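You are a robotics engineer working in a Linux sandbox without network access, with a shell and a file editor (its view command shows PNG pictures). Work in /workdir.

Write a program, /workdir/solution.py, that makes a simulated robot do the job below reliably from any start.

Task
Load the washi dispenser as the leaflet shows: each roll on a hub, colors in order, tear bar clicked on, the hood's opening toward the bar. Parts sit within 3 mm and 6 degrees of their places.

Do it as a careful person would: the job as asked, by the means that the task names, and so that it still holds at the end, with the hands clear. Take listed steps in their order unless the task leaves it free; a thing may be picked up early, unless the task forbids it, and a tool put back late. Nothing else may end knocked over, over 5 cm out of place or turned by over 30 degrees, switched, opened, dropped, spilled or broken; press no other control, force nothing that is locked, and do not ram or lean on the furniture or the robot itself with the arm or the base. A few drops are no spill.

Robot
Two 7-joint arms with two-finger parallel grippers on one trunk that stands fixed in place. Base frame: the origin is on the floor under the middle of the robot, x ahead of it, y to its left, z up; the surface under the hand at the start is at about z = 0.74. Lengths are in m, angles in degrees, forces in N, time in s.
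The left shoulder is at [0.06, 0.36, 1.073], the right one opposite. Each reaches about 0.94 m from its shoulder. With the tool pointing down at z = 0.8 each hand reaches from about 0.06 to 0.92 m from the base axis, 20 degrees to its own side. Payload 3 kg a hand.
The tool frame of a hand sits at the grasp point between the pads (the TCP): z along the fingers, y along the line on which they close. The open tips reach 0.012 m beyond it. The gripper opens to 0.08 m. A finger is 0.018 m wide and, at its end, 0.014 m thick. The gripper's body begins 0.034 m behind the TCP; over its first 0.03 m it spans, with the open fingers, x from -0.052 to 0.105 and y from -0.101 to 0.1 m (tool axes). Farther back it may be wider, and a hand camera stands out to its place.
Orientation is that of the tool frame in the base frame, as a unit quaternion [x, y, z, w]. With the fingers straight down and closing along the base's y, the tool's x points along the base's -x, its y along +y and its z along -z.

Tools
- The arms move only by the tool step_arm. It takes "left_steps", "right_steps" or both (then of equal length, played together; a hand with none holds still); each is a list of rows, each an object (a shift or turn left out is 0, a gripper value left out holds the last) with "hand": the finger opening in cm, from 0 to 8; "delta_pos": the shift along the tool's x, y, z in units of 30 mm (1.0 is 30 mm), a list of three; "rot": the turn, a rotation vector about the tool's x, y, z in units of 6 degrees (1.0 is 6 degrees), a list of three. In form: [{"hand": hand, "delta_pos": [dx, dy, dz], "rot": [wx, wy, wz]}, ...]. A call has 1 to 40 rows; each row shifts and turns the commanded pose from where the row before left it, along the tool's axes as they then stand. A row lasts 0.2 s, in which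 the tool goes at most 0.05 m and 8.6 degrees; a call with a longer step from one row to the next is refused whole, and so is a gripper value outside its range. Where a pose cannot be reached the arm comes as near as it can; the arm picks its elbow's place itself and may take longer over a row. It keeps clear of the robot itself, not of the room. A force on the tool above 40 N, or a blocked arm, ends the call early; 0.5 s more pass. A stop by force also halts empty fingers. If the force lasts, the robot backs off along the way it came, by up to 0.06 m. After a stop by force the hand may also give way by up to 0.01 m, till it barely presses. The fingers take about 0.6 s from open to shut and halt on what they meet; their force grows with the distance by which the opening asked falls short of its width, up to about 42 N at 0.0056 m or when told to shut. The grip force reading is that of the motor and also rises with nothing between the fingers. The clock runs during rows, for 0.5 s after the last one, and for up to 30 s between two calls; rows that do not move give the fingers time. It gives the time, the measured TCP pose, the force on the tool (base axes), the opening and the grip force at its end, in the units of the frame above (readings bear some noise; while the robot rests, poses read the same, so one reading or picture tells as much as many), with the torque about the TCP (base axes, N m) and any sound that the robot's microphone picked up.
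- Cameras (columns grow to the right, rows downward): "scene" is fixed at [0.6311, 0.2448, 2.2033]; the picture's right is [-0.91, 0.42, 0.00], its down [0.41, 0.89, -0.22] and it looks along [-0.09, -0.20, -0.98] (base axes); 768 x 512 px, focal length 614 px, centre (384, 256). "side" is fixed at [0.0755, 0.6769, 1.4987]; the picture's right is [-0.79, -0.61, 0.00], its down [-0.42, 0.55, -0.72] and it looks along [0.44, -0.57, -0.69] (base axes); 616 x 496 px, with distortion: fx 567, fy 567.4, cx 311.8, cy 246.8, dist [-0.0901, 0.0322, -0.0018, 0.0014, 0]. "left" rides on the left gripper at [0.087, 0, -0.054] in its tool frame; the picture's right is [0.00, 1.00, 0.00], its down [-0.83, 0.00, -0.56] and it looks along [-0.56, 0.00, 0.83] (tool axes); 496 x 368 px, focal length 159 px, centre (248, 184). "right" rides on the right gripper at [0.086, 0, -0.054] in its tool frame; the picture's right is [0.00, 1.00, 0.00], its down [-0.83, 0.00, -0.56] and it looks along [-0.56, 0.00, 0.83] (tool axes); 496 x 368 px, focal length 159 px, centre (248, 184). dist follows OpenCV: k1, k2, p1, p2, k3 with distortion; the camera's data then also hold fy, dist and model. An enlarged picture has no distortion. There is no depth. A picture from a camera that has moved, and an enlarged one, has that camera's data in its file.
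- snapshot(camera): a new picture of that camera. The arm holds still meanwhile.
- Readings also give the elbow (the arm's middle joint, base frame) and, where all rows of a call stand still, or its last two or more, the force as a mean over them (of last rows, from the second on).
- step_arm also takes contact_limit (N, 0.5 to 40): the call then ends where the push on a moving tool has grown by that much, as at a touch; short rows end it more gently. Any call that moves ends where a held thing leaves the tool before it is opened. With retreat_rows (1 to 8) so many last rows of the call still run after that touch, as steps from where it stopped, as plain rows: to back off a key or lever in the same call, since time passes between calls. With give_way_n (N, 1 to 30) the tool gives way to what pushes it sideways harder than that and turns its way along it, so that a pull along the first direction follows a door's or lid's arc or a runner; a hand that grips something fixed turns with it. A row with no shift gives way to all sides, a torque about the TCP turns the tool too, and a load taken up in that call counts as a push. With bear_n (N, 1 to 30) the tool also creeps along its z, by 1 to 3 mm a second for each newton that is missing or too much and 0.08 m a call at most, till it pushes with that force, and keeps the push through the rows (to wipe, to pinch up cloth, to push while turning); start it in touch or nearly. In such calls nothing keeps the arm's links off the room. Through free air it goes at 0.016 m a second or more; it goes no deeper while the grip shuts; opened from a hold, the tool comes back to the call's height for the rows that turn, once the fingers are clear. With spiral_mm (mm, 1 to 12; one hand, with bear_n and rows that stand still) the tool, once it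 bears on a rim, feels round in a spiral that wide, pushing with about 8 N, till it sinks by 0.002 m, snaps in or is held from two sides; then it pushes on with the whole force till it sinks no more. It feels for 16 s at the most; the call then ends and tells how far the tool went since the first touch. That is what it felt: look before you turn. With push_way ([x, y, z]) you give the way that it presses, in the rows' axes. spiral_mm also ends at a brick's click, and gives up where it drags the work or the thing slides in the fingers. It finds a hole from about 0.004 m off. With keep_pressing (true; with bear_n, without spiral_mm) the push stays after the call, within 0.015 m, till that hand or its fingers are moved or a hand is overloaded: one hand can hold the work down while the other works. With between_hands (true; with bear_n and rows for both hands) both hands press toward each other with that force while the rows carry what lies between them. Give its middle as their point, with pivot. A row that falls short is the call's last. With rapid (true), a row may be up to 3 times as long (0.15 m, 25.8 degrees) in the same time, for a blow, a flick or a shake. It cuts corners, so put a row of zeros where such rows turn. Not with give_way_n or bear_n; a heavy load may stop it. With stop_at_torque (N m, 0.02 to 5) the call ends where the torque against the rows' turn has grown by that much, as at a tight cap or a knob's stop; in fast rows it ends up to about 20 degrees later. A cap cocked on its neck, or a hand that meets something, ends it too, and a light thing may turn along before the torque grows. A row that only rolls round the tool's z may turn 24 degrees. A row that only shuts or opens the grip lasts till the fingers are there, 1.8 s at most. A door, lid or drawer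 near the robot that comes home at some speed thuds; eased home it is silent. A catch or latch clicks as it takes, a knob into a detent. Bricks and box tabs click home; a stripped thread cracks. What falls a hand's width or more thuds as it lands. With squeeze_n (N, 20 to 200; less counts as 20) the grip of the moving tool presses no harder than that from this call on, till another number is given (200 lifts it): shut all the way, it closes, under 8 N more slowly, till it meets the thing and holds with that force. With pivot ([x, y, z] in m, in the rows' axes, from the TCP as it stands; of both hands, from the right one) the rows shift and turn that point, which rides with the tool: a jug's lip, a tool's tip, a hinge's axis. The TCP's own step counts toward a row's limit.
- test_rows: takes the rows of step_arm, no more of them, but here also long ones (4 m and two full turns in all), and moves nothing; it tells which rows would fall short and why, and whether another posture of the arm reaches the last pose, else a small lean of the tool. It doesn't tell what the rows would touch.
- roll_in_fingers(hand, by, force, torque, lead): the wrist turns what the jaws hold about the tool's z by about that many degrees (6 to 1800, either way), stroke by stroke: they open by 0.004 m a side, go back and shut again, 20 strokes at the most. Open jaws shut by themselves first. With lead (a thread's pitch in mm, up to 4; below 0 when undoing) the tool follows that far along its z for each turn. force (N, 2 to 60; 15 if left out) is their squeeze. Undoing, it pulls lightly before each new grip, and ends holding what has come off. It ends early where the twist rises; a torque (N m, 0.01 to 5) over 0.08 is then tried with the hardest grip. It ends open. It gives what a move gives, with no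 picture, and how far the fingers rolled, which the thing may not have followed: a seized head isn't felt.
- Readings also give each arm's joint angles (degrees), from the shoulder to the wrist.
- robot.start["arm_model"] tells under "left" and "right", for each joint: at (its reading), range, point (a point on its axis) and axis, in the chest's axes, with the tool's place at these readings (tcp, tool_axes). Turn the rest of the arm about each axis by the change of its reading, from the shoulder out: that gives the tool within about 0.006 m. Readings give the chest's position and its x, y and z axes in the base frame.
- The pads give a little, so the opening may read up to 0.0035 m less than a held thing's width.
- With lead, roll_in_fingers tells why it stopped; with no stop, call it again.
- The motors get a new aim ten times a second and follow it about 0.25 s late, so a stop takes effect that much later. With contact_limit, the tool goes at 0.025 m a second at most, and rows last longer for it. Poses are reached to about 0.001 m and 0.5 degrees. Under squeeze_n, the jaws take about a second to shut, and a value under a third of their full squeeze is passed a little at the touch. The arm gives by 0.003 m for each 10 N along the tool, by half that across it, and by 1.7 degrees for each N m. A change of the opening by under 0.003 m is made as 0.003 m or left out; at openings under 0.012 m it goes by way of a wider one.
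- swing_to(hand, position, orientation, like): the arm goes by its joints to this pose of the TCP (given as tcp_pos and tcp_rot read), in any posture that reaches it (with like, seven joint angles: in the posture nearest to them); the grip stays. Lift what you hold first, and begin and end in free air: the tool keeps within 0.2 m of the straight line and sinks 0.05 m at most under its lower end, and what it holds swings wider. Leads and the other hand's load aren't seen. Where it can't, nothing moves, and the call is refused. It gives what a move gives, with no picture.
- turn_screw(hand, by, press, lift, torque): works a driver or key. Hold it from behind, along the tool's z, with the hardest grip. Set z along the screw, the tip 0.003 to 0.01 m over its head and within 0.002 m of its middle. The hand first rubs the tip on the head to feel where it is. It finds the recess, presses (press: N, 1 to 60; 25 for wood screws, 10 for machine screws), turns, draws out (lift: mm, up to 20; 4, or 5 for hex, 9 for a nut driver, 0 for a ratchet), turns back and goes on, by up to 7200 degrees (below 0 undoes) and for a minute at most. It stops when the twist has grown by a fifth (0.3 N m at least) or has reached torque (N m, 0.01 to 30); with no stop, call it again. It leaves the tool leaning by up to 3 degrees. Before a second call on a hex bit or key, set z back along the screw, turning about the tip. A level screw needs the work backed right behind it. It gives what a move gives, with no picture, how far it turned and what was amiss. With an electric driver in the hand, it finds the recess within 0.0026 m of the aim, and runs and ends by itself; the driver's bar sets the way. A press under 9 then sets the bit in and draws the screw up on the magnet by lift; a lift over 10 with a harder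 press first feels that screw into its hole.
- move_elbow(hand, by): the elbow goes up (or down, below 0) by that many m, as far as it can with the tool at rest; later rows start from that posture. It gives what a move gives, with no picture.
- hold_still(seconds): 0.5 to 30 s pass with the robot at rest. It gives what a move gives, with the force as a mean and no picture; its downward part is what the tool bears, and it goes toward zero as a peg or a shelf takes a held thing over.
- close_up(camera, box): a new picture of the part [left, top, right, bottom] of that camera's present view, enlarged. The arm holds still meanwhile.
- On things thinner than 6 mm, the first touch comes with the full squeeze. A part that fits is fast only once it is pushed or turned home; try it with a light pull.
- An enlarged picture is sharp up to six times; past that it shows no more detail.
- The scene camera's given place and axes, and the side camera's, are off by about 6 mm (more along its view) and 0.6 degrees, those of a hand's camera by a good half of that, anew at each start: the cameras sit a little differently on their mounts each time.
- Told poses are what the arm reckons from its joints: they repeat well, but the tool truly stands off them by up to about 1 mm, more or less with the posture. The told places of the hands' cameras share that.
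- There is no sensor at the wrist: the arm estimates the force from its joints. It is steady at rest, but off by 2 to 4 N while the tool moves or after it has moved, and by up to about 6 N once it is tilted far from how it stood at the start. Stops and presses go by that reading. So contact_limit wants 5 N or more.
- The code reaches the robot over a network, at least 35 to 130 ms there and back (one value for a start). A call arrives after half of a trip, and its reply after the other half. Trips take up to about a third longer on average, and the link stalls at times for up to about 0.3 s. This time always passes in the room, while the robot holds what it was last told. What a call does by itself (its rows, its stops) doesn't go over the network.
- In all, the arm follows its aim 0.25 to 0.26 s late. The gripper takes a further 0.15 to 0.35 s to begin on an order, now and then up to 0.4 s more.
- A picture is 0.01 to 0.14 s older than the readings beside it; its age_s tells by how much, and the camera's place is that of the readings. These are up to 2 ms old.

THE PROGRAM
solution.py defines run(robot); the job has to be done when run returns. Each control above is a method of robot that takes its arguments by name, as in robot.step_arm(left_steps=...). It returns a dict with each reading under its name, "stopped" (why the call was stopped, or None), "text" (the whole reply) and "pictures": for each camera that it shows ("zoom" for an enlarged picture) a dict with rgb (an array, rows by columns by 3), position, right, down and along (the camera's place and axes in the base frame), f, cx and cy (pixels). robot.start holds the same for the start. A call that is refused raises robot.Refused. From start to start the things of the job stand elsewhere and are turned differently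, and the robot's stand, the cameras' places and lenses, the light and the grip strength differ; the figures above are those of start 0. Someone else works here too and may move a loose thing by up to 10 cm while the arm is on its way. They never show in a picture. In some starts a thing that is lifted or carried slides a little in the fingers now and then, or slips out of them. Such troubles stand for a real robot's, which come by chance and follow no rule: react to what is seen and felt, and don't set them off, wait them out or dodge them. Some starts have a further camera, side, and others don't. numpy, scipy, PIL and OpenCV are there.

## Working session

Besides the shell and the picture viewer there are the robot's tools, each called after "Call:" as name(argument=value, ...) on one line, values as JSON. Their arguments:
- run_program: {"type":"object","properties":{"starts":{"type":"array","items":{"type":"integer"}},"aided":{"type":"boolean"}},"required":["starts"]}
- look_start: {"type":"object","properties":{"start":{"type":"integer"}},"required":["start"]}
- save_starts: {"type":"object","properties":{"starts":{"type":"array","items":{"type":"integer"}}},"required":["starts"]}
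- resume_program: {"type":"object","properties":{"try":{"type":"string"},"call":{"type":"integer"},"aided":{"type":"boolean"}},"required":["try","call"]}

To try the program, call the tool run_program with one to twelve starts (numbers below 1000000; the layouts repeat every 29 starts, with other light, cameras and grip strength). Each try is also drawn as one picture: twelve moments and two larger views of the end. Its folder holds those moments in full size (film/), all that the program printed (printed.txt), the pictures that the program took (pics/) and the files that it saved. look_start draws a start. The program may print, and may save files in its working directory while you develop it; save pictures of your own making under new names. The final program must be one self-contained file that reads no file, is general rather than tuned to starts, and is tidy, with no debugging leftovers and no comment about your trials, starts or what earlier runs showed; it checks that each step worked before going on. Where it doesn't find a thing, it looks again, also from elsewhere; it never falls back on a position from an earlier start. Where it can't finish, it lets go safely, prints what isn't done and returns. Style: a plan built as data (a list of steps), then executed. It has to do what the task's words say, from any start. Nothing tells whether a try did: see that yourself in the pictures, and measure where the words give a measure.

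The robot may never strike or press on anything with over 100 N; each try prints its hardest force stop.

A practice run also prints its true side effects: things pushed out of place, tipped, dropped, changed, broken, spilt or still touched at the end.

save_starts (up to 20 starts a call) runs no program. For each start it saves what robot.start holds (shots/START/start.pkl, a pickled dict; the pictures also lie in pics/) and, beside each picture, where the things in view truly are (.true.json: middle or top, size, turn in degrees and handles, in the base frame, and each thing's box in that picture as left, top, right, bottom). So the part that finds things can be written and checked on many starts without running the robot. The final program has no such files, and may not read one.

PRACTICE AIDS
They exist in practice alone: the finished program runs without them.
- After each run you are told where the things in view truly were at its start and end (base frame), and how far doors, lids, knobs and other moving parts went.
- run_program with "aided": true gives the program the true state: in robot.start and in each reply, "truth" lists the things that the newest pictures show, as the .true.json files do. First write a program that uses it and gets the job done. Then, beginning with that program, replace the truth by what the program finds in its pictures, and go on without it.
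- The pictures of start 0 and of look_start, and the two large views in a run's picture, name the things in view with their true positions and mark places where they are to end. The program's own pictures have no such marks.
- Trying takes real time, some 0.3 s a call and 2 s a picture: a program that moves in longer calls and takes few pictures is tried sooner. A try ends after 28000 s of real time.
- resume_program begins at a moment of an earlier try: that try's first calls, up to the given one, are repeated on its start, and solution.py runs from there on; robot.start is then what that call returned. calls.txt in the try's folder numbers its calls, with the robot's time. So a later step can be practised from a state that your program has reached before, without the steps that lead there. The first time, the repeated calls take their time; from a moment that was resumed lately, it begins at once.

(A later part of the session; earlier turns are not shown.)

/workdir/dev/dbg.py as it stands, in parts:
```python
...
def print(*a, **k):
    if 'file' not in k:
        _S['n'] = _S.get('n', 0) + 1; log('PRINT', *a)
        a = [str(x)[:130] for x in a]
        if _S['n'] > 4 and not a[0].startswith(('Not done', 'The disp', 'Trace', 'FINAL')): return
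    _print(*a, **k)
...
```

Call:
run_program(starts=[135,136,137,138,139,140,141,142,143,144,145,146])

```text
start 135: the program ran to its end; ended at 860 s after 628 calls; force stops 0; side effects: none; picture: runs/040_start135/film.png
truly, at the start (base frame, m): dispenser base middle [0.669, -0.159, 0.773], turned 21.0 degrees; tape hub middle [0.83, -0.323, 0.763], turned -178.0 degrees; wide washi roll middle [0.859, 0.031, 0.754], turned 126.0 degrees; tape hub middle [0.704, -0.404, 0.763], turned -28.0 degrees; wide washi roll middle [0.642, 0.128, 0.757], turned -50.0 degrees; tape hub middle [0.66, -0.462, 0.763], turned -163.0 degrees; wide washi roll middle [0.534, 0.182, 0.753], turned 36.0 degrees; tape hub middle [0.56, -0.015, 0.763], turned 173.0 degrees; wide washi roll middle [0.597, 0.269, 0.757], turned 141.0 degrees; tape hub middle [0.573, -0.438, 0.763], turned -137.0 degrees; wide washi roll middle [0.758, 0.044, 0.757], turned -42.0 degrees; dispenser hood middle [0.845, 0.208, 0.783], turned -21.0 degrees; tear bar middle [0.786, -0.445, 0.758], turned -58.0 degrees; dispenser board middle [0.7, -0.1, 0.749], turned -90.0 degrees; burnisher middle [0.585, -0.79, 0.752], turned -86.0 degrees
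truly, at the end (base frame, m): dispenser base middle [0.669, -0.158, 0.773], turned 21.0 degrees; tape hub middle [0.666, -0.15, 0.789], turned 111.0 degrees; wide washi roll middle [0.606, -0.174, 0.788], turned -69.0 degrees; tape hub middle [0.727, -0.128, 0.789], turned 111.0 degrees; wide washi roll middle [0.636, -0.163, 0.788], turned -69.0 degrees; tape hub middle [0.636, -0.163, 0.789], turned 111.0 degrees; wide washi roll middle [0.667, -0.15, 0.788], turned 111.0 degrees; tape hub middle [0.606, -0.175, 0.789], turned -69.0 degrees; wide washi roll middle [0.697, -0.138, 0.788], turned -69.0 degrees; tape hub middle [0.697, -0.138, 0.789], turned 111.0 degrees; wide washi roll middle [0.727, -0.128, 0.788], turned 111.0 degrees; dispenser hood middle [0.666, -0.152, 0.797], turned 21.0 degrees; tear bar middle [0.682, -0.193, 0.781], turned 21.0 degrees; burnisher middle [0.585, -0.79, 0.752], turned -86.0 degrees; caddy middle [0.735, -0.83, 0.757], turned -90.0 degrees
The dispenser is loaded.

start 136: the program ran to its end; ended at 829 s after 624 calls; force stops 0; side effects: none; picture: runs/040_start136/film.png
truly, at the start (base frame, m): dispenser base middle [0.662, -0.05, 0.773], turned -90.0 degrees; tape hub middle [0.539, -0.011, 0.763], turned -134.0 degrees; wide washi roll middle [0.628, 0.286, 0.757], turned 79.0 degrees; tape hub middle [0.664, -0.403, 0.763], turned -120.0 degrees; wide washi roll middle [0.564, 0.176, 0.757], turned 91.0 degrees; tape hub middle [0.587, -0.344, 0.763], turned -178.0 degrees; wide washi roll middle [0.767, -0.019, 0.757], turned 112.0 degrees; tape hub middle [0.548, -0.092, 0.763], turned 173.0 degrees; wide washi roll middle [0.489, 0.323, 0.754], turned -101.0 degrees; tape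 hub middle [0.75, -0.311, 0.763], turned 164.0 degrees; wide washi roll middle [0.489, 0.091, 0.754], turned 3.0 degrees; dispenser hood middle [0.723, 0.206, 0.785], turned 102.0 degrees; tear bar middle [0.506, -0.29, 0.755], turned 89.0 degrees; dispenser board middle [0.65, -0.05, 0.749], turned -90.0 degrees
truly, at the end (base frame, m): dispenser base middle [0.663, -0.05, 0.773], turned -90.0 degrees; tape hub middle [0.671, -0.018, 0.789], turned -180.0 degrees; wide washi roll middle [0.67, 0.014, 0.788], turned -180.0 degrees; tape hub middle [0.67, 0.015, 0.789], turned 0.0 degrees; wide washi roll middle [0.671, -0.018, 0.788], turned 0.0 degrees; tape hub middle [0.671, -0.114, 0.789], turned -180.0 degrees; wide washi roll middle [0.671, -0.05, 0.788], turned 0.0 degrees; tape hub middle [0.671, -0.049, 0.789], turned 0.0 degrees; wide washi roll middle [0.67, -0.083, 0.788], turned -180.0 degrees; tape hub middle [0.671, -0.083, 0.789], turned -180.0 degrees; wide washi roll middle [0.671, -0.115, 0.788], turned -180.0 degrees; dispenser hood middle [0.671, -0.049, 0.797], turned -90.0 degrees; tear bar middle [0.626, -0.05, 0.781], turned 90.0 degrees; burnisher middle [0.535, -0.74, 0.752], turned -86.0 degrees; caddy middle [0.685, -0.78, 0.757], turned -90.0 degrees
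The dispenser is loaded.

start 137: the program ran to its end; ended at 924 s after 731 calls; force stops 0; side effects: none; picture: runs/040_start137/film.png
truly, at the start (base frame, m): dispenser base middle [0.414, 0.053, 0.773], turned 170.0 degrees; tape hub middle [0.405, -0.043, 0.763], turned -76.0 degrees; wide washi roll middle [0.619, 0.049, 0.757], turned -148.0 degrees; tape hub middle [0.531, -0.216, 0.763], turned -46.0 degrees; wide washi roll middle [0.343, 0.367, 0.755], turned 103.0 degrees; tape hub middle [0.417, -0.36, 0.754], turned 72.0 degrees; wide washi roll middle [0.414, 0.316, 0.757], turned 79.0 degrees; tape hub middle [0.624, -0.12, 0.763], turned -91.0 degrees; wide washi roll middle [0.472, 0.401, 0.757], turned 28.0 degrees; tape hub middle [0.481, -0.287, 0.763], turned -106.0 degrees; wide washi roll middle [0.407, 0.239, 0.757], turned -143.0 degrees; dispenser hood middle [0.661, 0.312, 0.784], turned -87.0 degrees; tear bar middle [0.635, -0.249, 0.755], turned 64.0 degrees; dispenser board middle [0.5, 0.05, 0.749], turned -90.0 degrees; dispenser leaflet middle [0.8, 0.05, 0.873], turned -90.0 degrees
truly, at the end (base frame, m): dispenser base middle [0.414, 0.054, 0.773], turned 169.0 degrees; tape hub middle [0.444, 0.04, 0.789], turned -101.0 degrees; wide washi roll middle [0.476, 0.034, 0.788], turned -101.0 degrees; tape hub middle [0.476, 0.034, 0.789], turned -101.0 degrees; wide washi roll middle [0.443, 0.04, 0.788], turned -101.0 degrees; tape hub middle [0.38, 0.053, 0.789], turned 79.0 degrees; wide washi roll middle [0.412, 0.046, 0.788], turned -101.0 degrees; tape hub middle [0.348, 0.058, 0.789], turned -101.0 degrees; wide washi roll middle [0.38, 0.053, 0.788], turned -101.0 degrees; tape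 hub middle [0.412, 0.046, 0.789], turned 79.0 degrees; wide washi roll middle [0.348, 0.058, 0.788], turned -101.0 degrees; dispenser hood middle [0.412, 0.046, 0.797], turned 169.0 degrees; tear bar middle [0.421, 0.09, 0.781], turned 169.0 degrees; caddy middle [0.535, -0.68, 0.757], turned -90.0 degrees; burnisher middle [0.385, -0.64, 0.752], turned -86.0 degrees
put a hub into roll 1: the hub is not where it was
put a hub into roll 5: the hub is not where it was
The dispenser is loaded.

start 138: the program ran to its end; ended at 773 s after 624 calls; force stops 0; side effects: none; picture: runs/040_start138/film.png
truly, at the start (base frame, m): dispenser base middle [0.709, 0.01, 0.773], turned 27.0 degrees; tape hub middle [0.568, -0.017, 0.763], turned -10.0 degrees; wide washi roll middle [0.657, 0.327, 0.757], turned 94.0 degrees; tape hub middle [0.639, -0.363, 0.755], turned 177.0 degrees; wide washi roll middle [0.604, 0.179, 0.757], turned -134.0 degrees; tape hub middle [0.581, -0.316, 0.763], turned 162.0 degrees; wide washi roll middle [0.562, 0.085, 0.757], turned 178.0 degrees; tape hub middle [0.524, -0.222, 0.755], turned -73.0 degrees; wide washi roll middle [0.762, 0.212, 0.757], turned 110.0 degrees; tape hub middle [0.699, -0.324, 0.763], turned -135.0 degrees; wide washi roll middle [0.543, 0.418, 0.755], turned 71.0 degrees; dispenser hood middle [0.794, 0.37, 0.785], turned -47.0 degrees; tear bar middle [0.724, -0.233, 0.762], turned 15.0 degrees; dispenser board middle [0.7, 0.05, 0.749], turned -90.0 degrees; burnisher middle [0.585, -0.64, 0.752], turned -86.0 degrees
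truly, at the end (base frame, m): dispenser base middle [0.709, 0.01, 0.773], turned 27.0 degrees; tape hub middle [0.648, -0.011, 0.789], turned -63.0 degrees; wide washi roll middle [0.648, -0.011, 0.788], turned -63.0 degrees; tape hub middle [0.734, 0.033, 0.789], turned -63.0 degrees; wide washi roll middle [0.677, 0.003, 0.788], turned 117.0 degrees; tape hub middle [0.705, 0.018, 0.789], turned -63.0 degrees; wide washi roll middle [0.705, 0.018, 0.788], turned -63.0 degrees; tape hub middle [0.763, 0.046, 0.789], turned -63.0 degrees; wide washi roll middle [0.734, 0.033, 0.788], turned 117.0 degrees; tape hub middle [0.676, 0.003, 0.789], turned 117.0 degrees; wide washi roll middle [0.764, 0.046, 0.788], turned -63.0 degrees; dispenser hood middle [0.705, 0.017, 0.797], turned 26.0 degrees; tear bar middle [0.725, -0.023, 0.781], turned 26.0 degrees; burnisher middle [0.585, -0.64, 0.752], turned -86.0 degrees; caddy middle [0.735, -0.68, 0.757], turned -90.0 degrees
The dispenser is loaded.

start 139: the program ran to its end; ended at 889 s after 659 calls; force stops 0; side effects: none; picture: runs/040_start139/film.png
truly, at the start (base frame, m): dispenser base middle [0.675, -0.08, 0.773], turned -103.0 degrees; tape hub middle [0.556, -0.169, 0.764], turned 45.0 degrees; wide washi roll middle [0.651, 0.229, 0.757], turned -18.0 degrees; tape hub middle [0.701, -0.394, 0.763], turned 90.0 degrees; wide washi roll middle [0.494, -0.117, 0.754], turned -37.0 degrees; tape hub middle [0.512, -0.348, 0.763], turned 109.0 degrees; wide washi roll middle [0.624, 0.344, 0.755], turned -135.0 degrees; tape hub middle [0.774, -0.238, 0.763], turned -20.0 degrees; wide washi roll middle [0.515, 0.126, 0.757], turned 140.0 degrees; tape hub middle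 [0.591, -0.276, 0.763], turned 146.0 degrees; wide washi roll middle [0.5, 0.317, 0.754], turned 153.0 degrees; dispenser hood middle [0.801, 0.262, 0.783], turned -152.0 degrees; tear bar middle [0.795, -0.364, 0.755], turned -49.0 degrees; dispenser board middle [0.657, -0.044, 0.749], turned -91.0 degrees; burnisher middle [0.535, -0.74, 0.752], turned -86.0 degrees
truly, at the end (base frame, m): dispenser base middle [0.675, -0.08, 0.773], turned -103.0 degrees; tape hub middle [0.668, -0.146, 0.789], turned -13.0 degrees; wide washi roll middle [0.697, -0.019, 0.788], turned -13.0 degrees; tape hub middle [0.697, -0.019, 0.789], turned 167.0 degrees; wide washi roll middle [0.69, -0.051, 0.788], turned 167.0 degrees; tape hub middle [0.676, -0.114, 0.789], turned 167.0 degrees; wide washi roll middle [0.683, -0.082, 0.788], turned 167.0 degrees; tape hub middle [0.69, -0.051, 0.789], turned -13.0 degrees; wide washi roll middle [0.676, -0.115, 0.788], turned 167.0 degrees; tape hub middle [0.683, -0.082, 0.789], turned 167.0 degrees; wide washi roll middle [0.668, -0.147, 0.788], turned 167.0 degrees; dispenser hood middle [0.683, -0.081, 0.797], turned -103.0 degrees; tear bar middle [0.639, -0.072, 0.781], turned -103.0 degrees; burnisher middle [0.535, -0.74, 0.752], turned -86.0 degrees; caddy middle [0.685, -0.78, 0.757], turned -90.0 degrees
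The dispenser is loaded.

start 140: the program ran to its end; ended at 1017 s after 805 calls; force stops 0; side effects: none; picture: runs/040_start140/film.png
truly, at the start (base frame, m): dispenser base middle [0.595, 0.036, 0.773], turned 173.0 degrees; tape hub middle [0.827, -0.1, 0.755], turned 85.0 degrees; wide washi roll middle [0.781, 0.054, 0.757], turned 138.0 degrees; tape hub middle [0.713, -0.14, 0.763], turned -44.0 degrees; wide washi roll middle [0.511, 0.229, 0.757], turned -127.0 degrees; tape hub middle [0.558, -0.182, 0.763], turned -93.0 degrees; wide washi roll middle [0.548, 0.47, 0.757], turned -121.0 degrees; tape hub middle [0.832, -0.011, 0.755], turned 50.0 degrees; wide washi roll middle [0.487, 0.392, 0.754], turned -68.0 degrees; tape hub middle [0.611, -0.273, 0.763], turned -27.0 degrees; wide washi roll middle [0.71, 0.147, 0.757], turned 151.0 degrees; dispenser hood middle [0.728, 0.37, 0.785], turned -72.0 degrees; tear bar middle [0.748, -0.241, 0.755], turned 44.0 degrees; dispenser board middle [0.65, 0.1, 0.749], turned -90.0 degrees
truly, at the end (base frame, m): dispenser base middle [0.595, 0.035, 0.773], turned 173.0 degrees; tape hub middle [0.561, 0.032, 0.789], turned 83.0 degrees; wide washi roll middle [0.658, 0.02, 0.788], turned -97.0 degrees; tape hub middle [0.658, 0.02, 0.789], turned -97.0 degrees; wide washi roll middle [0.626, 0.024, 0.788], turned 83.0 degrees; tape hub middle [0.594, 0.027, 0.789], turned -98.0 degrees; wide washi roll middle [0.595, 0.027, 0.788], turned -98.0 degrees; tape hub middle [0.529, 0.035, 0.789], turned -97.0 degrees; wide washi roll middle [0.561, 0.032, 0.788], turned 83.0 degrees; tape hub middle [0.627, 0.024, 0.789], turned 83.0 degrees; wide washi roll middle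 [0.528, 0.035, 0.788], turned 83.0 degrees; dispenser hood middle [0.594, 0.028, 0.797], turned 173.0 degrees; tear bar middle [0.6, 0.072, 0.781], turned 173.0 degrees; burnisher middle [0.535, -0.59, 0.752], turned -86.0 degrees; caddy middle [0.685, -0.63, 0.757], turned -90.0 degrees
put a hub into roll 1: the right arm did not get where it was sent (stopped in row 7 (right hand): the held thing left the tool; the commanded pose is now the measured one)
put a hub into roll 2: the right arm did not get where it was sent (stopped in row 5 (right hand): the held thing left the tool; the commanded pose is now the measured one)
The dispenser is loaded.

start 141: the program ran to its end; ended at 828 s after 628 calls; force stops 0; side effects: none; picture: runs/040_start141/film.png
truly, at the start (base frame, m): dispenser base middle [0.681, -0.16, 0.773], turned -90.0 degrees; tape hub middle [0.811, -0.213, 0.763], turned -172.0 degrees; wide washi roll middle [0.573, 0.081, 0.757], turned 110.0 degrees; tape hub middle [0.715, -0.47, 0.763], turned -94.0 degrees; wide washi roll middle [0.853, -0.1, 0.757], turned -114.0 degrees; tape hub middle [0.612, -0.442, 0.763], turned 78.0 degrees; wide washi roll middle [0.544, -0.106, 0.753], turned -82.0 degrees; tape hub middle [0.749, -0.311, 0.763], turned -3.0 degrees; wide washi roll middle [0.575, 0.218, 0.757], turned -43.0 degrees; tape hub middle [0.727, -0.413, 0.763], turned 78.0 degrees; wide washi roll middle [0.554, -0.224, 0.754], turned -66.0 degrees; dispenser hood middle [0.782, 0.064, 0.785], turned 153.0 degrees; tear bar middle [0.824, -0.417, 0.762], turned -111.0 degrees; dispenser board middle [0.712, -0.153, 0.749], turned -88.0 degrees; burnisher middle [0.585, -0.79, 0.752], turned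 -86.0 degrees
truly, at the end (base frame, m): dispenser base middle [0.683, -0.159, 0.773], turned -89.0 degrees; tape hub middle [0.692, -0.225, 0.789], turned 1.0 degrees; wide washi roll middle [0.691, -0.095, 0.788], turned -179.0 degrees; tape hub middle [0.691, -0.16, 0.789], turned -179.0 degrees; wide washi roll middle [0.69, -0.128, 0.788], turned 1.0 degrees; tape hub middle [0.692, -0.192, 0.789], turned -179.0 degrees; wide washi roll middle [0.691, -0.16, 0.788], turned 1.0 degrees; tape hub middle [0.69, -0.127, 0.789], turned -179.0 degrees; wide washi roll middle [0.692, -0.192, 0.788], turned 1.0 degrees; tape hub middle [0.69, -0.095, 0.789], turned -179.0 degrees; wide washi roll middle [0.692, -0.225, 0.788], turned 1.0 degrees; dispenser hood middle [0.691, -0.159, 0.797], turned -90.0 degrees; tear bar middle [0.646, -0.16, 0.781], turned -89.0 degrees; burnisher middle [0.585, -0.79, 0.752], turned -86.0 degrees; caddy middle [0.735, -0.83, 0.757], turned -90.0 degrees
The dispenser is loaded.

start 142: the program ran to its end; ended at 879 s after 694 calls; force stops 0; side effects: none; picture: runs/040_start142/film.png
truly, at the start (base frame, m): dispenser base middle [0.651, 0.083, 0.773], turned 15.0 degrees; tape hub middle [0.788, 0.008, 0.763], turned -1.0 degrees; wide washi roll middle [0.716, 0.321, 0.757], turned -125.0 degrees; tape hub middle [0.833, -0.23, 0.763], turned -86.0 degrees; wide washi roll middle [0.82, 0.227, 0.757], turned -96.0 degrees; tape hub middle [0.655, -0.2, 0.763], turned -92.0 degrees; wide washi roll middle [0.582, 0.436, 0.754], turned -17.0 degrees; tape hub middle [0.753, -0.067, 0.763], turned -71.0 degrees; wide washi roll middle [0.538, 0.209, 0.753], turned -147.0 degrees; tape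 hub middle [0.717, -0.221, 0.763], turned 116.0 degrees; wide washi roll middle [0.556, 0.309, 0.757], turned 88.0 degrees; dispenser hood middle [0.839, 0.372, 0.781], turned -91.0 degrees; tear bar middle [0.722, -0.313, 0.755], turned -26.0 degrees; dispenser board middle [0.707, 0.049, 0.749], turned -89.0 degrees
truly, at the end (base frame, m): dispenser base middle [0.651, 0.084, 0.773], turned 15.0 degrees; tape hub middle [0.712, 0.108, 0.789], turned 106.0 degrees; wide washi roll middle [0.587, 0.075, 0.788], turned -75.0 degrees; tape hub middle [0.648, 0.092, 0.789], turned -75.0 degrees; wide washi roll middle [0.618, 0.083, 0.788], turned 105.0 degrees; tape hub middle [0.587, 0.075, 0.789], turned -75.0 degrees; wide washi roll middle [0.648, 0.092, 0.788], turned -75.0 degrees; tape hub middle [0.618, 0.083, 0.789], turned 105.0 degrees; wide washi roll middle [0.681, 0.1, 0.788], turned -75.0 degrees; tape hub middle [0.681, 0.1, 0.789], turned -75.0 degrees; wide washi roll middle [0.713, 0.108, 0.788], turned -75.0 degrees; dispenser hood middle [0.649, 0.091, 0.797], turned 15.0 degrees; tear bar middle [0.661, 0.048, 0.781], turned -165.0 degrees; burnisher middle [0.585, -0.64, 0.752], turned -86.0 degrees; caddy middle [0.735, -0.68, 0.757], turned -90.0 degrees
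put a hub into roll 5: the hub is not where it was
The dispenser is loaded.

start 143: the program ran to its end; ended at 899 s after 673 calls; force stops 0; side effects: none; picture: runs/040_start143/film.png
truly, at the start (base frame, m): dispenser base middle [0.612, 0.05, 0.773], turned -90.0 degrees; tape hub middle [0.778, -0.142, 0.755], turned -92.0 degrees; wide washi roll middle [0.49, 0.406, 0.757], turned -86.0 degrees; tape hub middle [0.562, -0.291, 0.763], turned 12.0 degrees; wide washi roll middle [0.516, 0.321, 0.757], turned -150.0 degrees; tape hub middle [0.483, -0.361, 0.755], turned 13.0 degrees; wide washi roll middle [0.641, 0.211, 0.757], turned 141.0 degrees; tape hub middle [0.481, -0.033, 0.763], turned 31.0 degrees; wide washi roll middle [0.469, 0.085, 0.757], turned 9.0 degrees; tape hub middle [0.462, -0.188, 0.763], turned -31.0 degrees; wide washi roll middle [0.714, 0.124, 0.757], turned 32.0 degrees; dispenser hood middle [0.755, 0.365, 0.783], turned -163.0 degrees; tear bar middle [0.648, -0.22, 0.762], turned -62.0 degrees; dispenser board middle [0.6, 0.05, 0.749], turned -90.0 degrees; dispenser leaflet middle [0.917, -0.025, 0.873], turned -95.0 degrees
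truly, at the end (base frame, m): dispenser base middle [0.613, 0.05, 0.773], turned -90.0 degrees; tape hub middle [0.621, -0.014, 0.789], turned 0.0 degrees; wide washi roll middle [0.621, 0.115, 0.788], turned -180.0 degrees; tape hub middle [0.621, 0.05, 0.789], turned 0.0 degrees; wide washi roll middle [0.621, 0.082, 0.788], turned 0.0 degrees; tape hub middle [0.62, 0.017, 0.789], turned 0.0 degrees; wide washi roll middle [0.621, 0.049, 0.788], turned 0.0 degrees; tape hub middle [0.621, 0.083, 0.789], turned 180.0 degrees; wide washi roll middle [0.62, 0.017, 0.788], turned 0.0 degrees; tape hub middle [0.621, 0.115, 0.789], turned 0.0 degrees; wide washi roll middle [0.621, -0.015, 0.788], turned 0.0 degrees; dispenser hood middle [0.621, 0.049, 0.797], turned -90.0 degrees; tear bar middle [0.576, 0.05, 0.781], turned -90.0 degrees; burnisher middle [0.485, -0.64, 0.752], turned -86.0 degrees; caddy middle [0.635, -0.68, 0.757], turned -90.0 degrees
The dispenser is loaded.

start 144: the program ran to its end; ended at 962 s after 748 calls; force stops 0; side effects: none; picture: runs/040_start144/film.png
truly, at the start (base frame, m): dispenser base middle [0.652, -0.073, 0.773], turned -89.0 degrees; tape hub middle [0.739, 0.026, 0.763], turned 104.0 degrees; wide washi roll middle [0.778, -0.073, 0.757], turned -22.0 degrees; tape hub middle [0.539, -0.421, 0.763], turned 90.0 degrees; wide washi roll middle [0.484, -0.091, 0.755], turned 12.0 degrees; tape hub middle [0.669, -0.404, 0.763], turned 87.0 degrees; wide washi roll middle [0.57, 0.169, 0.757], turned 58.0 degrees; tape hub middle [0.632, -0.243, 0.763], turned 96.0 degrees; wide washi roll middle [0.522, 0.269, 0.757], turned -57.0 degrees; tape hub middle [0.507, -0.36, 0.763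], turned 48.0 degrees; wide washi roll middle [0.569, -0.144, 0.757], turned -173.0 degrees; dispenser hood middle [0.78, 0.287, 0.781], turned 138.0 degrees; tear bar middle [0.757, -0.373, 0.755], turned -78.0 degrees; dispenser board middle [0.64, -0.073, 0.749], turned -89.0 degrees
truly, at the end (base frame, m): dispenser base middle [0.652, -0.073, 0.773], turned -89.0 degrees; tape hub middle [0.659, -0.009, 0.789], turned 1.0 degrees; wide washi roll middle [0.659, -0.009, 0.788], turned 1.0 degrees; tape hub middle [0.66, -0.073, 0.789], turned -179.0 degrees; wide washi roll middle [0.659, -0.042, 0.788], turned -179.0 degrees; tape hub middle [0.659, -0.041, 0.789], turned -179.0 degrees; wide washi roll middle [0.66, -0.073, 0.788], turned -179.0 degrees; tape hub middle [0.661, -0.138, 0.789], turned -179.0 degrees; wide washi roll middle [0.661, -0.105, 0.788], turned -177.0 degrees; tape hub middle [0.661, -0.105, 0.789], turned 1.0 degrees; wide washi roll middle [0.661, -0.138, 0.788], turned 1.0 degrees; dispenser hood middle [0.66, -0.072, 0.797], turned -89.0 degrees; tear bar middle [0.615, -0.074, 0.781], turned -89.0 degrees; burnisher middle [0.535, -0.79, 0.752], turned -86.0 degrees; caddy middle [0.685, -0.83, 0.757], turned -90.0 degrees
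put a hub into roll 5: the right arm did not get where it was sent (stopped in row 2 (right hand): the held thing left the tool; the commanded pose is now the measured one)
put the hood on: the left arm did not get where it was sent (stopped in row 7 (left hand): the held thing left the tool; the commanded pose is now the measured one)
The dispenser is loaded.

start 145: the program ran to its end; ended at 893 s after 679 calls; force stops 0; side effects: none; picture: runs/040_start145/film.png
truly, at the start (base frame, m): dispenser base middle [0.509, 0.015, 0.773], turned 153.0 degrees; tape hub middle [0.518, 0.221, 0.763], turned 37.0 degrees; wide washi roll middle [0.453, 0.153, 0.757], turned 3.0 degrees; tape hub middle [0.429, -0.326, 0.763], turned -22.0 degrees; wide washi roll middle [0.443, 0.322, 0.757], turned -46.0 degrees; tape hub middle [0.655, -0.189, 0.763], turned 115.0 degrees; wide washi roll middle [0.664, 0.243, 0.757], turned 114.0 degrees; tape hub middle [0.55, -0.106, 0.763], turned -123.0 degrees; wide washi roll middle [0.421, 0.399, 0.757], turned 2.0 degrees; tape hub middle [0.487, -0.342, 0.754], turned 74.0 degrees; wide washi roll middle [0.487, 0.433, 0.756], turned 12.0 degrees; dispenser hood middle [0.704, 0.358, 0.783], turned 16.0 degrees; tear bar middle [0.609, -0.287, 0.755], turned 174.0 degrees; dispenser board middle [0.553, 0.049, 0.749], turned -89.0 degrees; burnisher middle [0.435, -0.64, 0.752], turned -86.0 degrees; dispenser leaflet middle [0.864, 0.051, 0.873], turned -87.0 degrees
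truly, at the end (base frame, m): dispenser base middle [0.51, 0.015, 0.773], turned 153.0 degrees; tape hub middle [0.535, -0.007, 0.789], turned -117.0 degrees; wide washi roll middle [0.563, -0.021, 0.788], turned -117.0 degrees; tape hub middle [0.476, 0.023, 0.789], turned -117.0 degrees; wide washi roll middle [0.534, -0.006, 0.788], turned 63.0 degrees; tape hub middle [0.563, -0.021, 0.789], turned 63.0 degrees; wide washi roll middle [0.505, 0.008, 0.788], turned 63.0 degrees; tape hub middle [0.506, 0.008, 0.789], turned -117.0 degrees; wide washi roll middle [0.476, 0.023, 0.788], turned -117.0 degrees; tape hub middle [0.448, 0.038, 0.789], turned -117.0 degrees; wide washi roll middle [0.449, 0.038, 0.788], turned 63.0 degrees; dispenser hood middle [0.505, 0.007, 0.797], turned 153.0 degrees; tear bar middle [0.526, 0.048, 0.781], turned 153.0 degrees; caddy middle [0.585, -0.68, 0.757], turned -90.0 degrees; burnisher middle [0.435, -0.64, 0.752], turned -86.0 degrees
put a hub into roll 5: the right arm did not get where it was sent (stopped in row 20 (right hand): the held thing left the tool; the commanded pose is now the measured one)
The dispenser is loaded.

start 146: the program ran to its end; ended at 819 s after 620 calls; force stops 0; side effects: none; picture: runs/040_start146/film.png
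truly, at the start (base frame, m): dispenser base middle [0.484, 0.036, 0.773], turned 175.0 degrees; tape hub middle [0.634, 0.075, 0.763], turned -38.0 degrees; wide washi roll middle [0.507, 0.232, 0.757], turned -70.0 degrees; tape hub middle [0.533, -0.265, 0.763], turned -102.0 degrees; wide washi roll middle [0.372, 0.358, 0.757], turned -94.0 degrees; tape hub middle [0.37, -0.345, 0.754], turned -54.0 degrees; wide washi roll middle [0.666, 0.178, 0.753], turned 81.0 degrees; tape hub middle [0.633, -0.005, 0.763], turned 54.0 degrees; wide washi roll middle [0.488, 0.408, 0.757], turned -68.0 degrees; tape hub middle [0.4, -0.295, 0.763], turned 79.0 degrees; wide washi roll middle [0.342, 0.217, 0.755], turned -48.0 degrees; dispenser hood middle [0.59, 0.295, 0.785], turned -90.0 degrees; tear bar middle [0.605, -0.218, 0.76], turned -85.0 degrees; dispenser board middle [0.5, 0.05, 0.749], turned -90.0 degrees; dispenser leaflet middle [0.809, 0.037, 0.873], turned -88.0 degrees; caddy middle [0.535, -0.68, 0.757], turned -90.0 degrees
truly, at the end (base frame, m): dispenser base middle [0.484, 0.036, 0.773], turned 175.0 degrees; tape hub middle [0.548, 0.023, 0.789], turned 85.0 degrees; wide washi roll middle [0.547, 0.023, 0.788], turned 85.0 degrees; tape hub middle [0.483, 0.028, 0.789], turned 85.0 degrees; wide washi roll middle [0.515, 0.026, 0.788], turned -95.0 degrees; tape hub middle [0.418, 0.034, 0.789], turned 85.0 degrees; wide washi roll middle [0.482, 0.028, 0.788], turned 85.0 degrees; tape hub middle [0.515, 0.026, 0.789], turned 85.0 degrees; wide washi roll middle [0.45, 0.031, 0.788], turned 85.0 degrees; tape hub middle [0.45, 0.031, 0.789], turned 85.0 degrees; wide washi roll middle [0.417, 0.034, 0.788], turned 86.0 degrees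; dispenser hood middle [0.484, 0.029, 0.797], turned 175.0 degrees; tear bar middle [0.487, 0.073, 0.781], turned -5.0 degrees; caddy middle [0.535, -0.68, 0.757], turned -90.0 degrees; burnisher middle [0.385, -0.64, 0.752], turned -86.0 degrees
The dispenser is loaded.
```

```bash
cd /workdir; cat > /tmp/chk.py <<'E'
import numpy as np
# start: base(x,y,yaw), rolls red..purple (x,y,yaw), hubs, hood(x,y,yaw), bar(x,y,yaw)
D={
135:((669,-158,21),[(606,-174,-69),(636,-163,-69),(667,-150,111),(697,-138,-69),(727,-128,111)],[(666,-150),(727,-128),(636,-163),(606,-175),(697,-138)],(666,-152,21),(682,-193,21)),
136:((663,-50,-90),[(670,14,-180),(671,-18,0),(671,-50,0),(670,-83,-180),(671,-115,-180)],[(671,-18),(670,15),(671,-114),(671,-49),(671,-83)],(671,-49,-90),(626,-50,90)),
137:((414,54,169),[(476,34,-101),(443,40,-101),(412,46,-101),(380,53,-101),(348,58,-101)],[(444,40),(476,34),(380,53),(348,58),(412,46)],(412,46,169),(421,90,169)),
138:((709,10,27),[(648,-11,-63),(677,3,117),(705,18,-63),(734,33,117),(764,46,-63)],[(648,-11),(734,33),(705,18),(763,46),(676,3)],(705,17,26),(725,-23,26)),
139:((675,-80,-103),[(697,-19,-13),(690,-51,167),(683,-82,167),(676,-115,167),(668,-147,167)],[(668,-146),(697,-19),(676,-114),(690,-51),(683,-82)],(683,-81,-103),(639,-72,-103)),
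140:((595,35,173),[(658,20,-97),(626,24,83),(595,27,-98),(561,32,83),(528,35,83)],[(561,32),(658,20),(594,27),(529,35),(627,24)],(594,28,173),(600,72,173)),
141:((683,-159,-89),[(691,-95,-179),(690,-128,1),(691,-160,1),(692,-192,1),(692,-225,1)],[(692,-225),(691,-160),(692,-192),(690,-127),(690,-95)],(691,-159,-90),(646,-160,-89)),
142:((651,84,15),[(587,75,-75),(618,83,105),(648,92,-75),(681,100,-75),(713,108,-75)],[(712,108),(648,92),(587,75),(618,83),(681,100)],(649,91,15),(661,48,-165)),
143:((613,50,-90),[(621,115,-180),(621,82,0),(621,49,0),(620,17,0),(621,-15,0)],[(621,-14),(621,50),(620,17),(621,83),(621,115)],(621,49,-90),(576,50,-90)),
144:((652,-73,-89),[(659,-9,1),(659,-42,-179),(660,-73,-179),(661,-105,-177),(661,-138,1)],[(659,-9),(660,-73),(659,-41),(661,-138),(661,-105)],(660,-72,-89),(615,-74,-89)),
145:((510,15,153),[(563,-21,-117),(534,-6,63),(505,8,63),(476,23,-117),(449,38,63)],[(535,-7),(476,23),(563,-21),(506,8),(448,38)],(505,7,153),(526,48,153)),
146:((484,36,175),[(547,23,85),(515,26,-95),(482,28,85),(450,31,85),(417,34,86)],[(548,23),(483,28),(418,34),(515,26),(450,31)],(484,29,175),(487,73,-5)),
}
w=lambda a,m=360:(a+m/2)%m-m/2
for s,(b,R,H,hood,bar) in D.items():
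    c,n=np.cos(np.radians(b[2])),np.sin(np.radians(b[2])); L=lambda p:np.array([[c,n],[-n,c]])@(np.array(p[:2])-b[:2])
    bays=[np.array([(i-2)*32.55,8.2]) for i in range(5)]
    r=max(np.linalg.norm(L(p)-q) for p,q in zip(R,bays)); h=max(np.linalg.norm(p-q) for p,q in zip(sorted(map(L,H),key=lambda v:v[0]),bays))
    print(s,f'rolls {r:.1f} mm/{max(abs(w(p[2]-b[2]-90,180)) for p in R):.0f} deg  hubs {h:.1f}  hood {np.linalg.norm(L(hood)-(0,8.2)):.1f}/{abs(w(hood[2]-b[2])):.0f}  bar {np.linalg.norm(L(bar)-(0,-37)):.1f}/{abs(w(bar[2]-b[2],180)):.0f}')
E
python /tmp/chk.py; for s in $(seq 135 146); do echo -n "$s: "; grep -c -i -E "snap|click" runs/040_start$s/calls.txt; done; ls runs/040_start144/film; tail -3 runs/040_start144/calls.txt | cut -c1-200
```

```text
135 rolls 1.0 mm/0 deg  hubs 1.5  hood 1.7/0  bar 0.5/0
136 rolls 1.6 mm/0 deg  hubs 1.2  hood 1.0/0  bar 0.0/0
137 rolls 1.4 mm/0 deg  hubs 1.0  hood 0.4/0  bar 0.3/0
138 rolls 1.4 mm/0 deg  hubs 1.4  hood 0.4/1  bar 0.8/1
139 rolls 1.8 mm/0 deg  hubs 0.9  hood 0.8/0  bar 0.3/0
140 rolls 1.4 mm/1 deg  hubs 1.4  hood 1.1/0  bar 0.6/0
141 rolls 1.8 mm/0 deg  hubs 1.2  hood 0.2/1  bar 0.4/0
142 rolls 1.5 mm/0 deg  hubs 1.0  hood 0.9/0  bar 0.5/0
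143 rolls 1.3 mm/0 deg  hubs 1.3  hood 1.0/0  bar 0.0/0
144 rolls 1.8 mm/2 deg  hubs 1.2  hood 0.9/0  bar 0.4/0
145 rolls 1.7 mm/0 deg  hubs 1.5  hood 1.5/0  bar 0.8/0
146 rolls 1.5 mm/1 deg  hubs 1.2  hood 1.4/0  bar 0.3/0
135: 0
136: 0
137: 0
138: 0
139: 0
140: 0
141: 0
142: 0
143: 0
144: 0
145: 0
146: 0
00_0s.png
01_37s.png
02_80s.png
03_116s.png
04_164s.png
05_234s.png
06_294s.png
07_415s.png
08_574s.png
09_708s.png
10_829s.png
11_962s.png
746 953.6 s close_up
747 955.3 s test_rows
748 961.5 s step_arm
```

View /workdir/runs/040_start144/film.png

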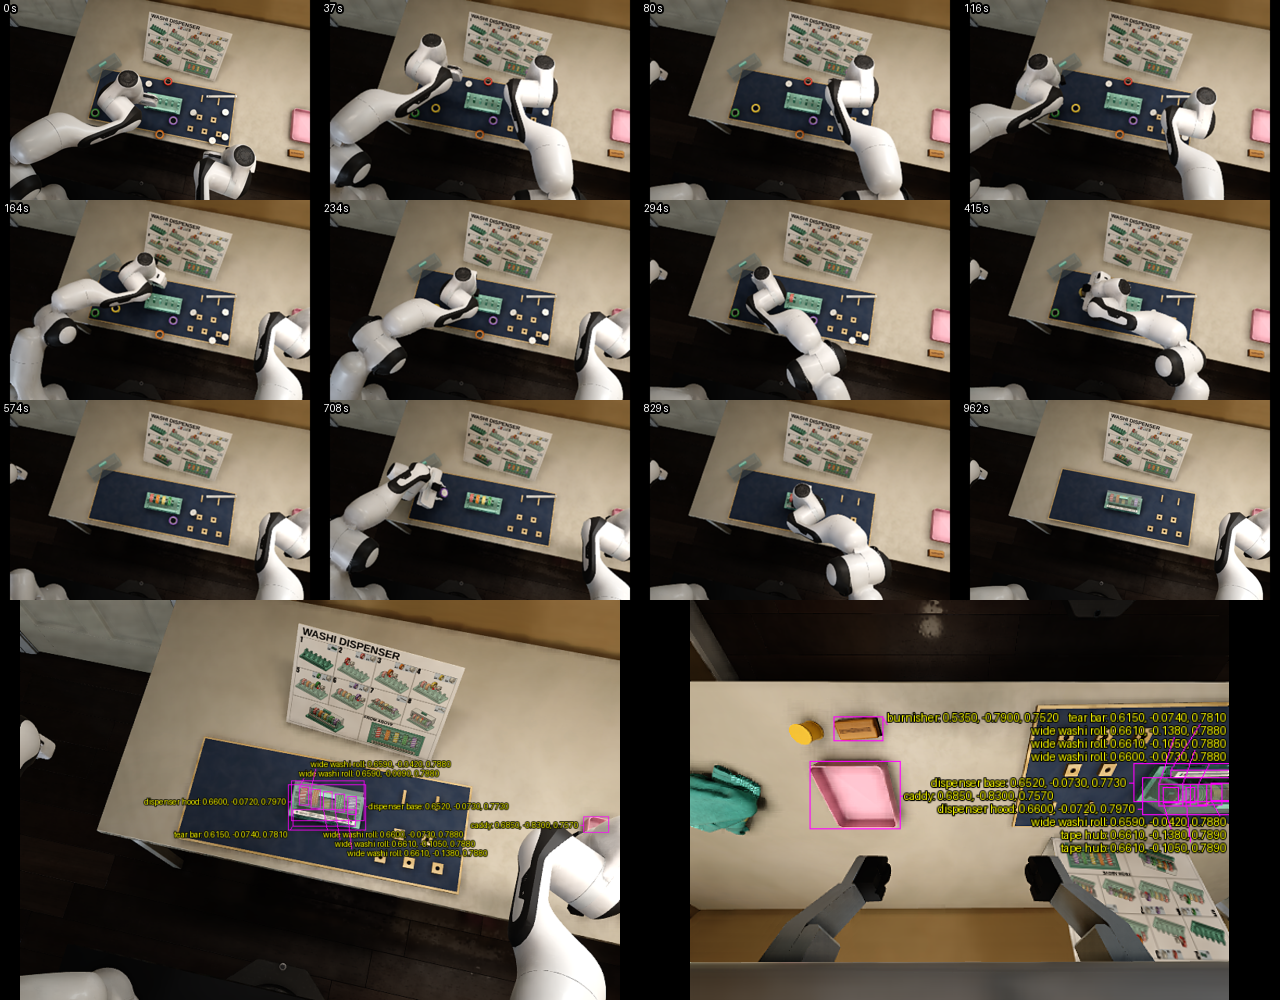

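```bash
cd /workdir; python - <<'E'
import glob,cv2,numpy as np
ims=[]
for s in range(135,147):
    P=sorted(p for p in glob.glob(f'runs/040_start{s}/pics/*.png') if 'zoom' in p)
    for p in P[-2:]:
        im=cv2.resize(cv2.imread(p),(330,245),interpolation=cv2.INTER_AREA); cv2.putText(im,str(s),(4,18),0,.6,(0,255,255),2); ims.append(im)
print(len(ims),P[-2:])
cv2.imwrite('/tmp/s.png',np.vstack([np.hstack(ims[i:i+6]) for i in range(0,24,6)]))
E
cmp solution.py runs/040_start146/solution.py && echo same-file
```

```text
24 ['runs/040_start146/pics/667_zoom.png', 'runs/040_start146/pics/670_zoom.png']
same-file
```

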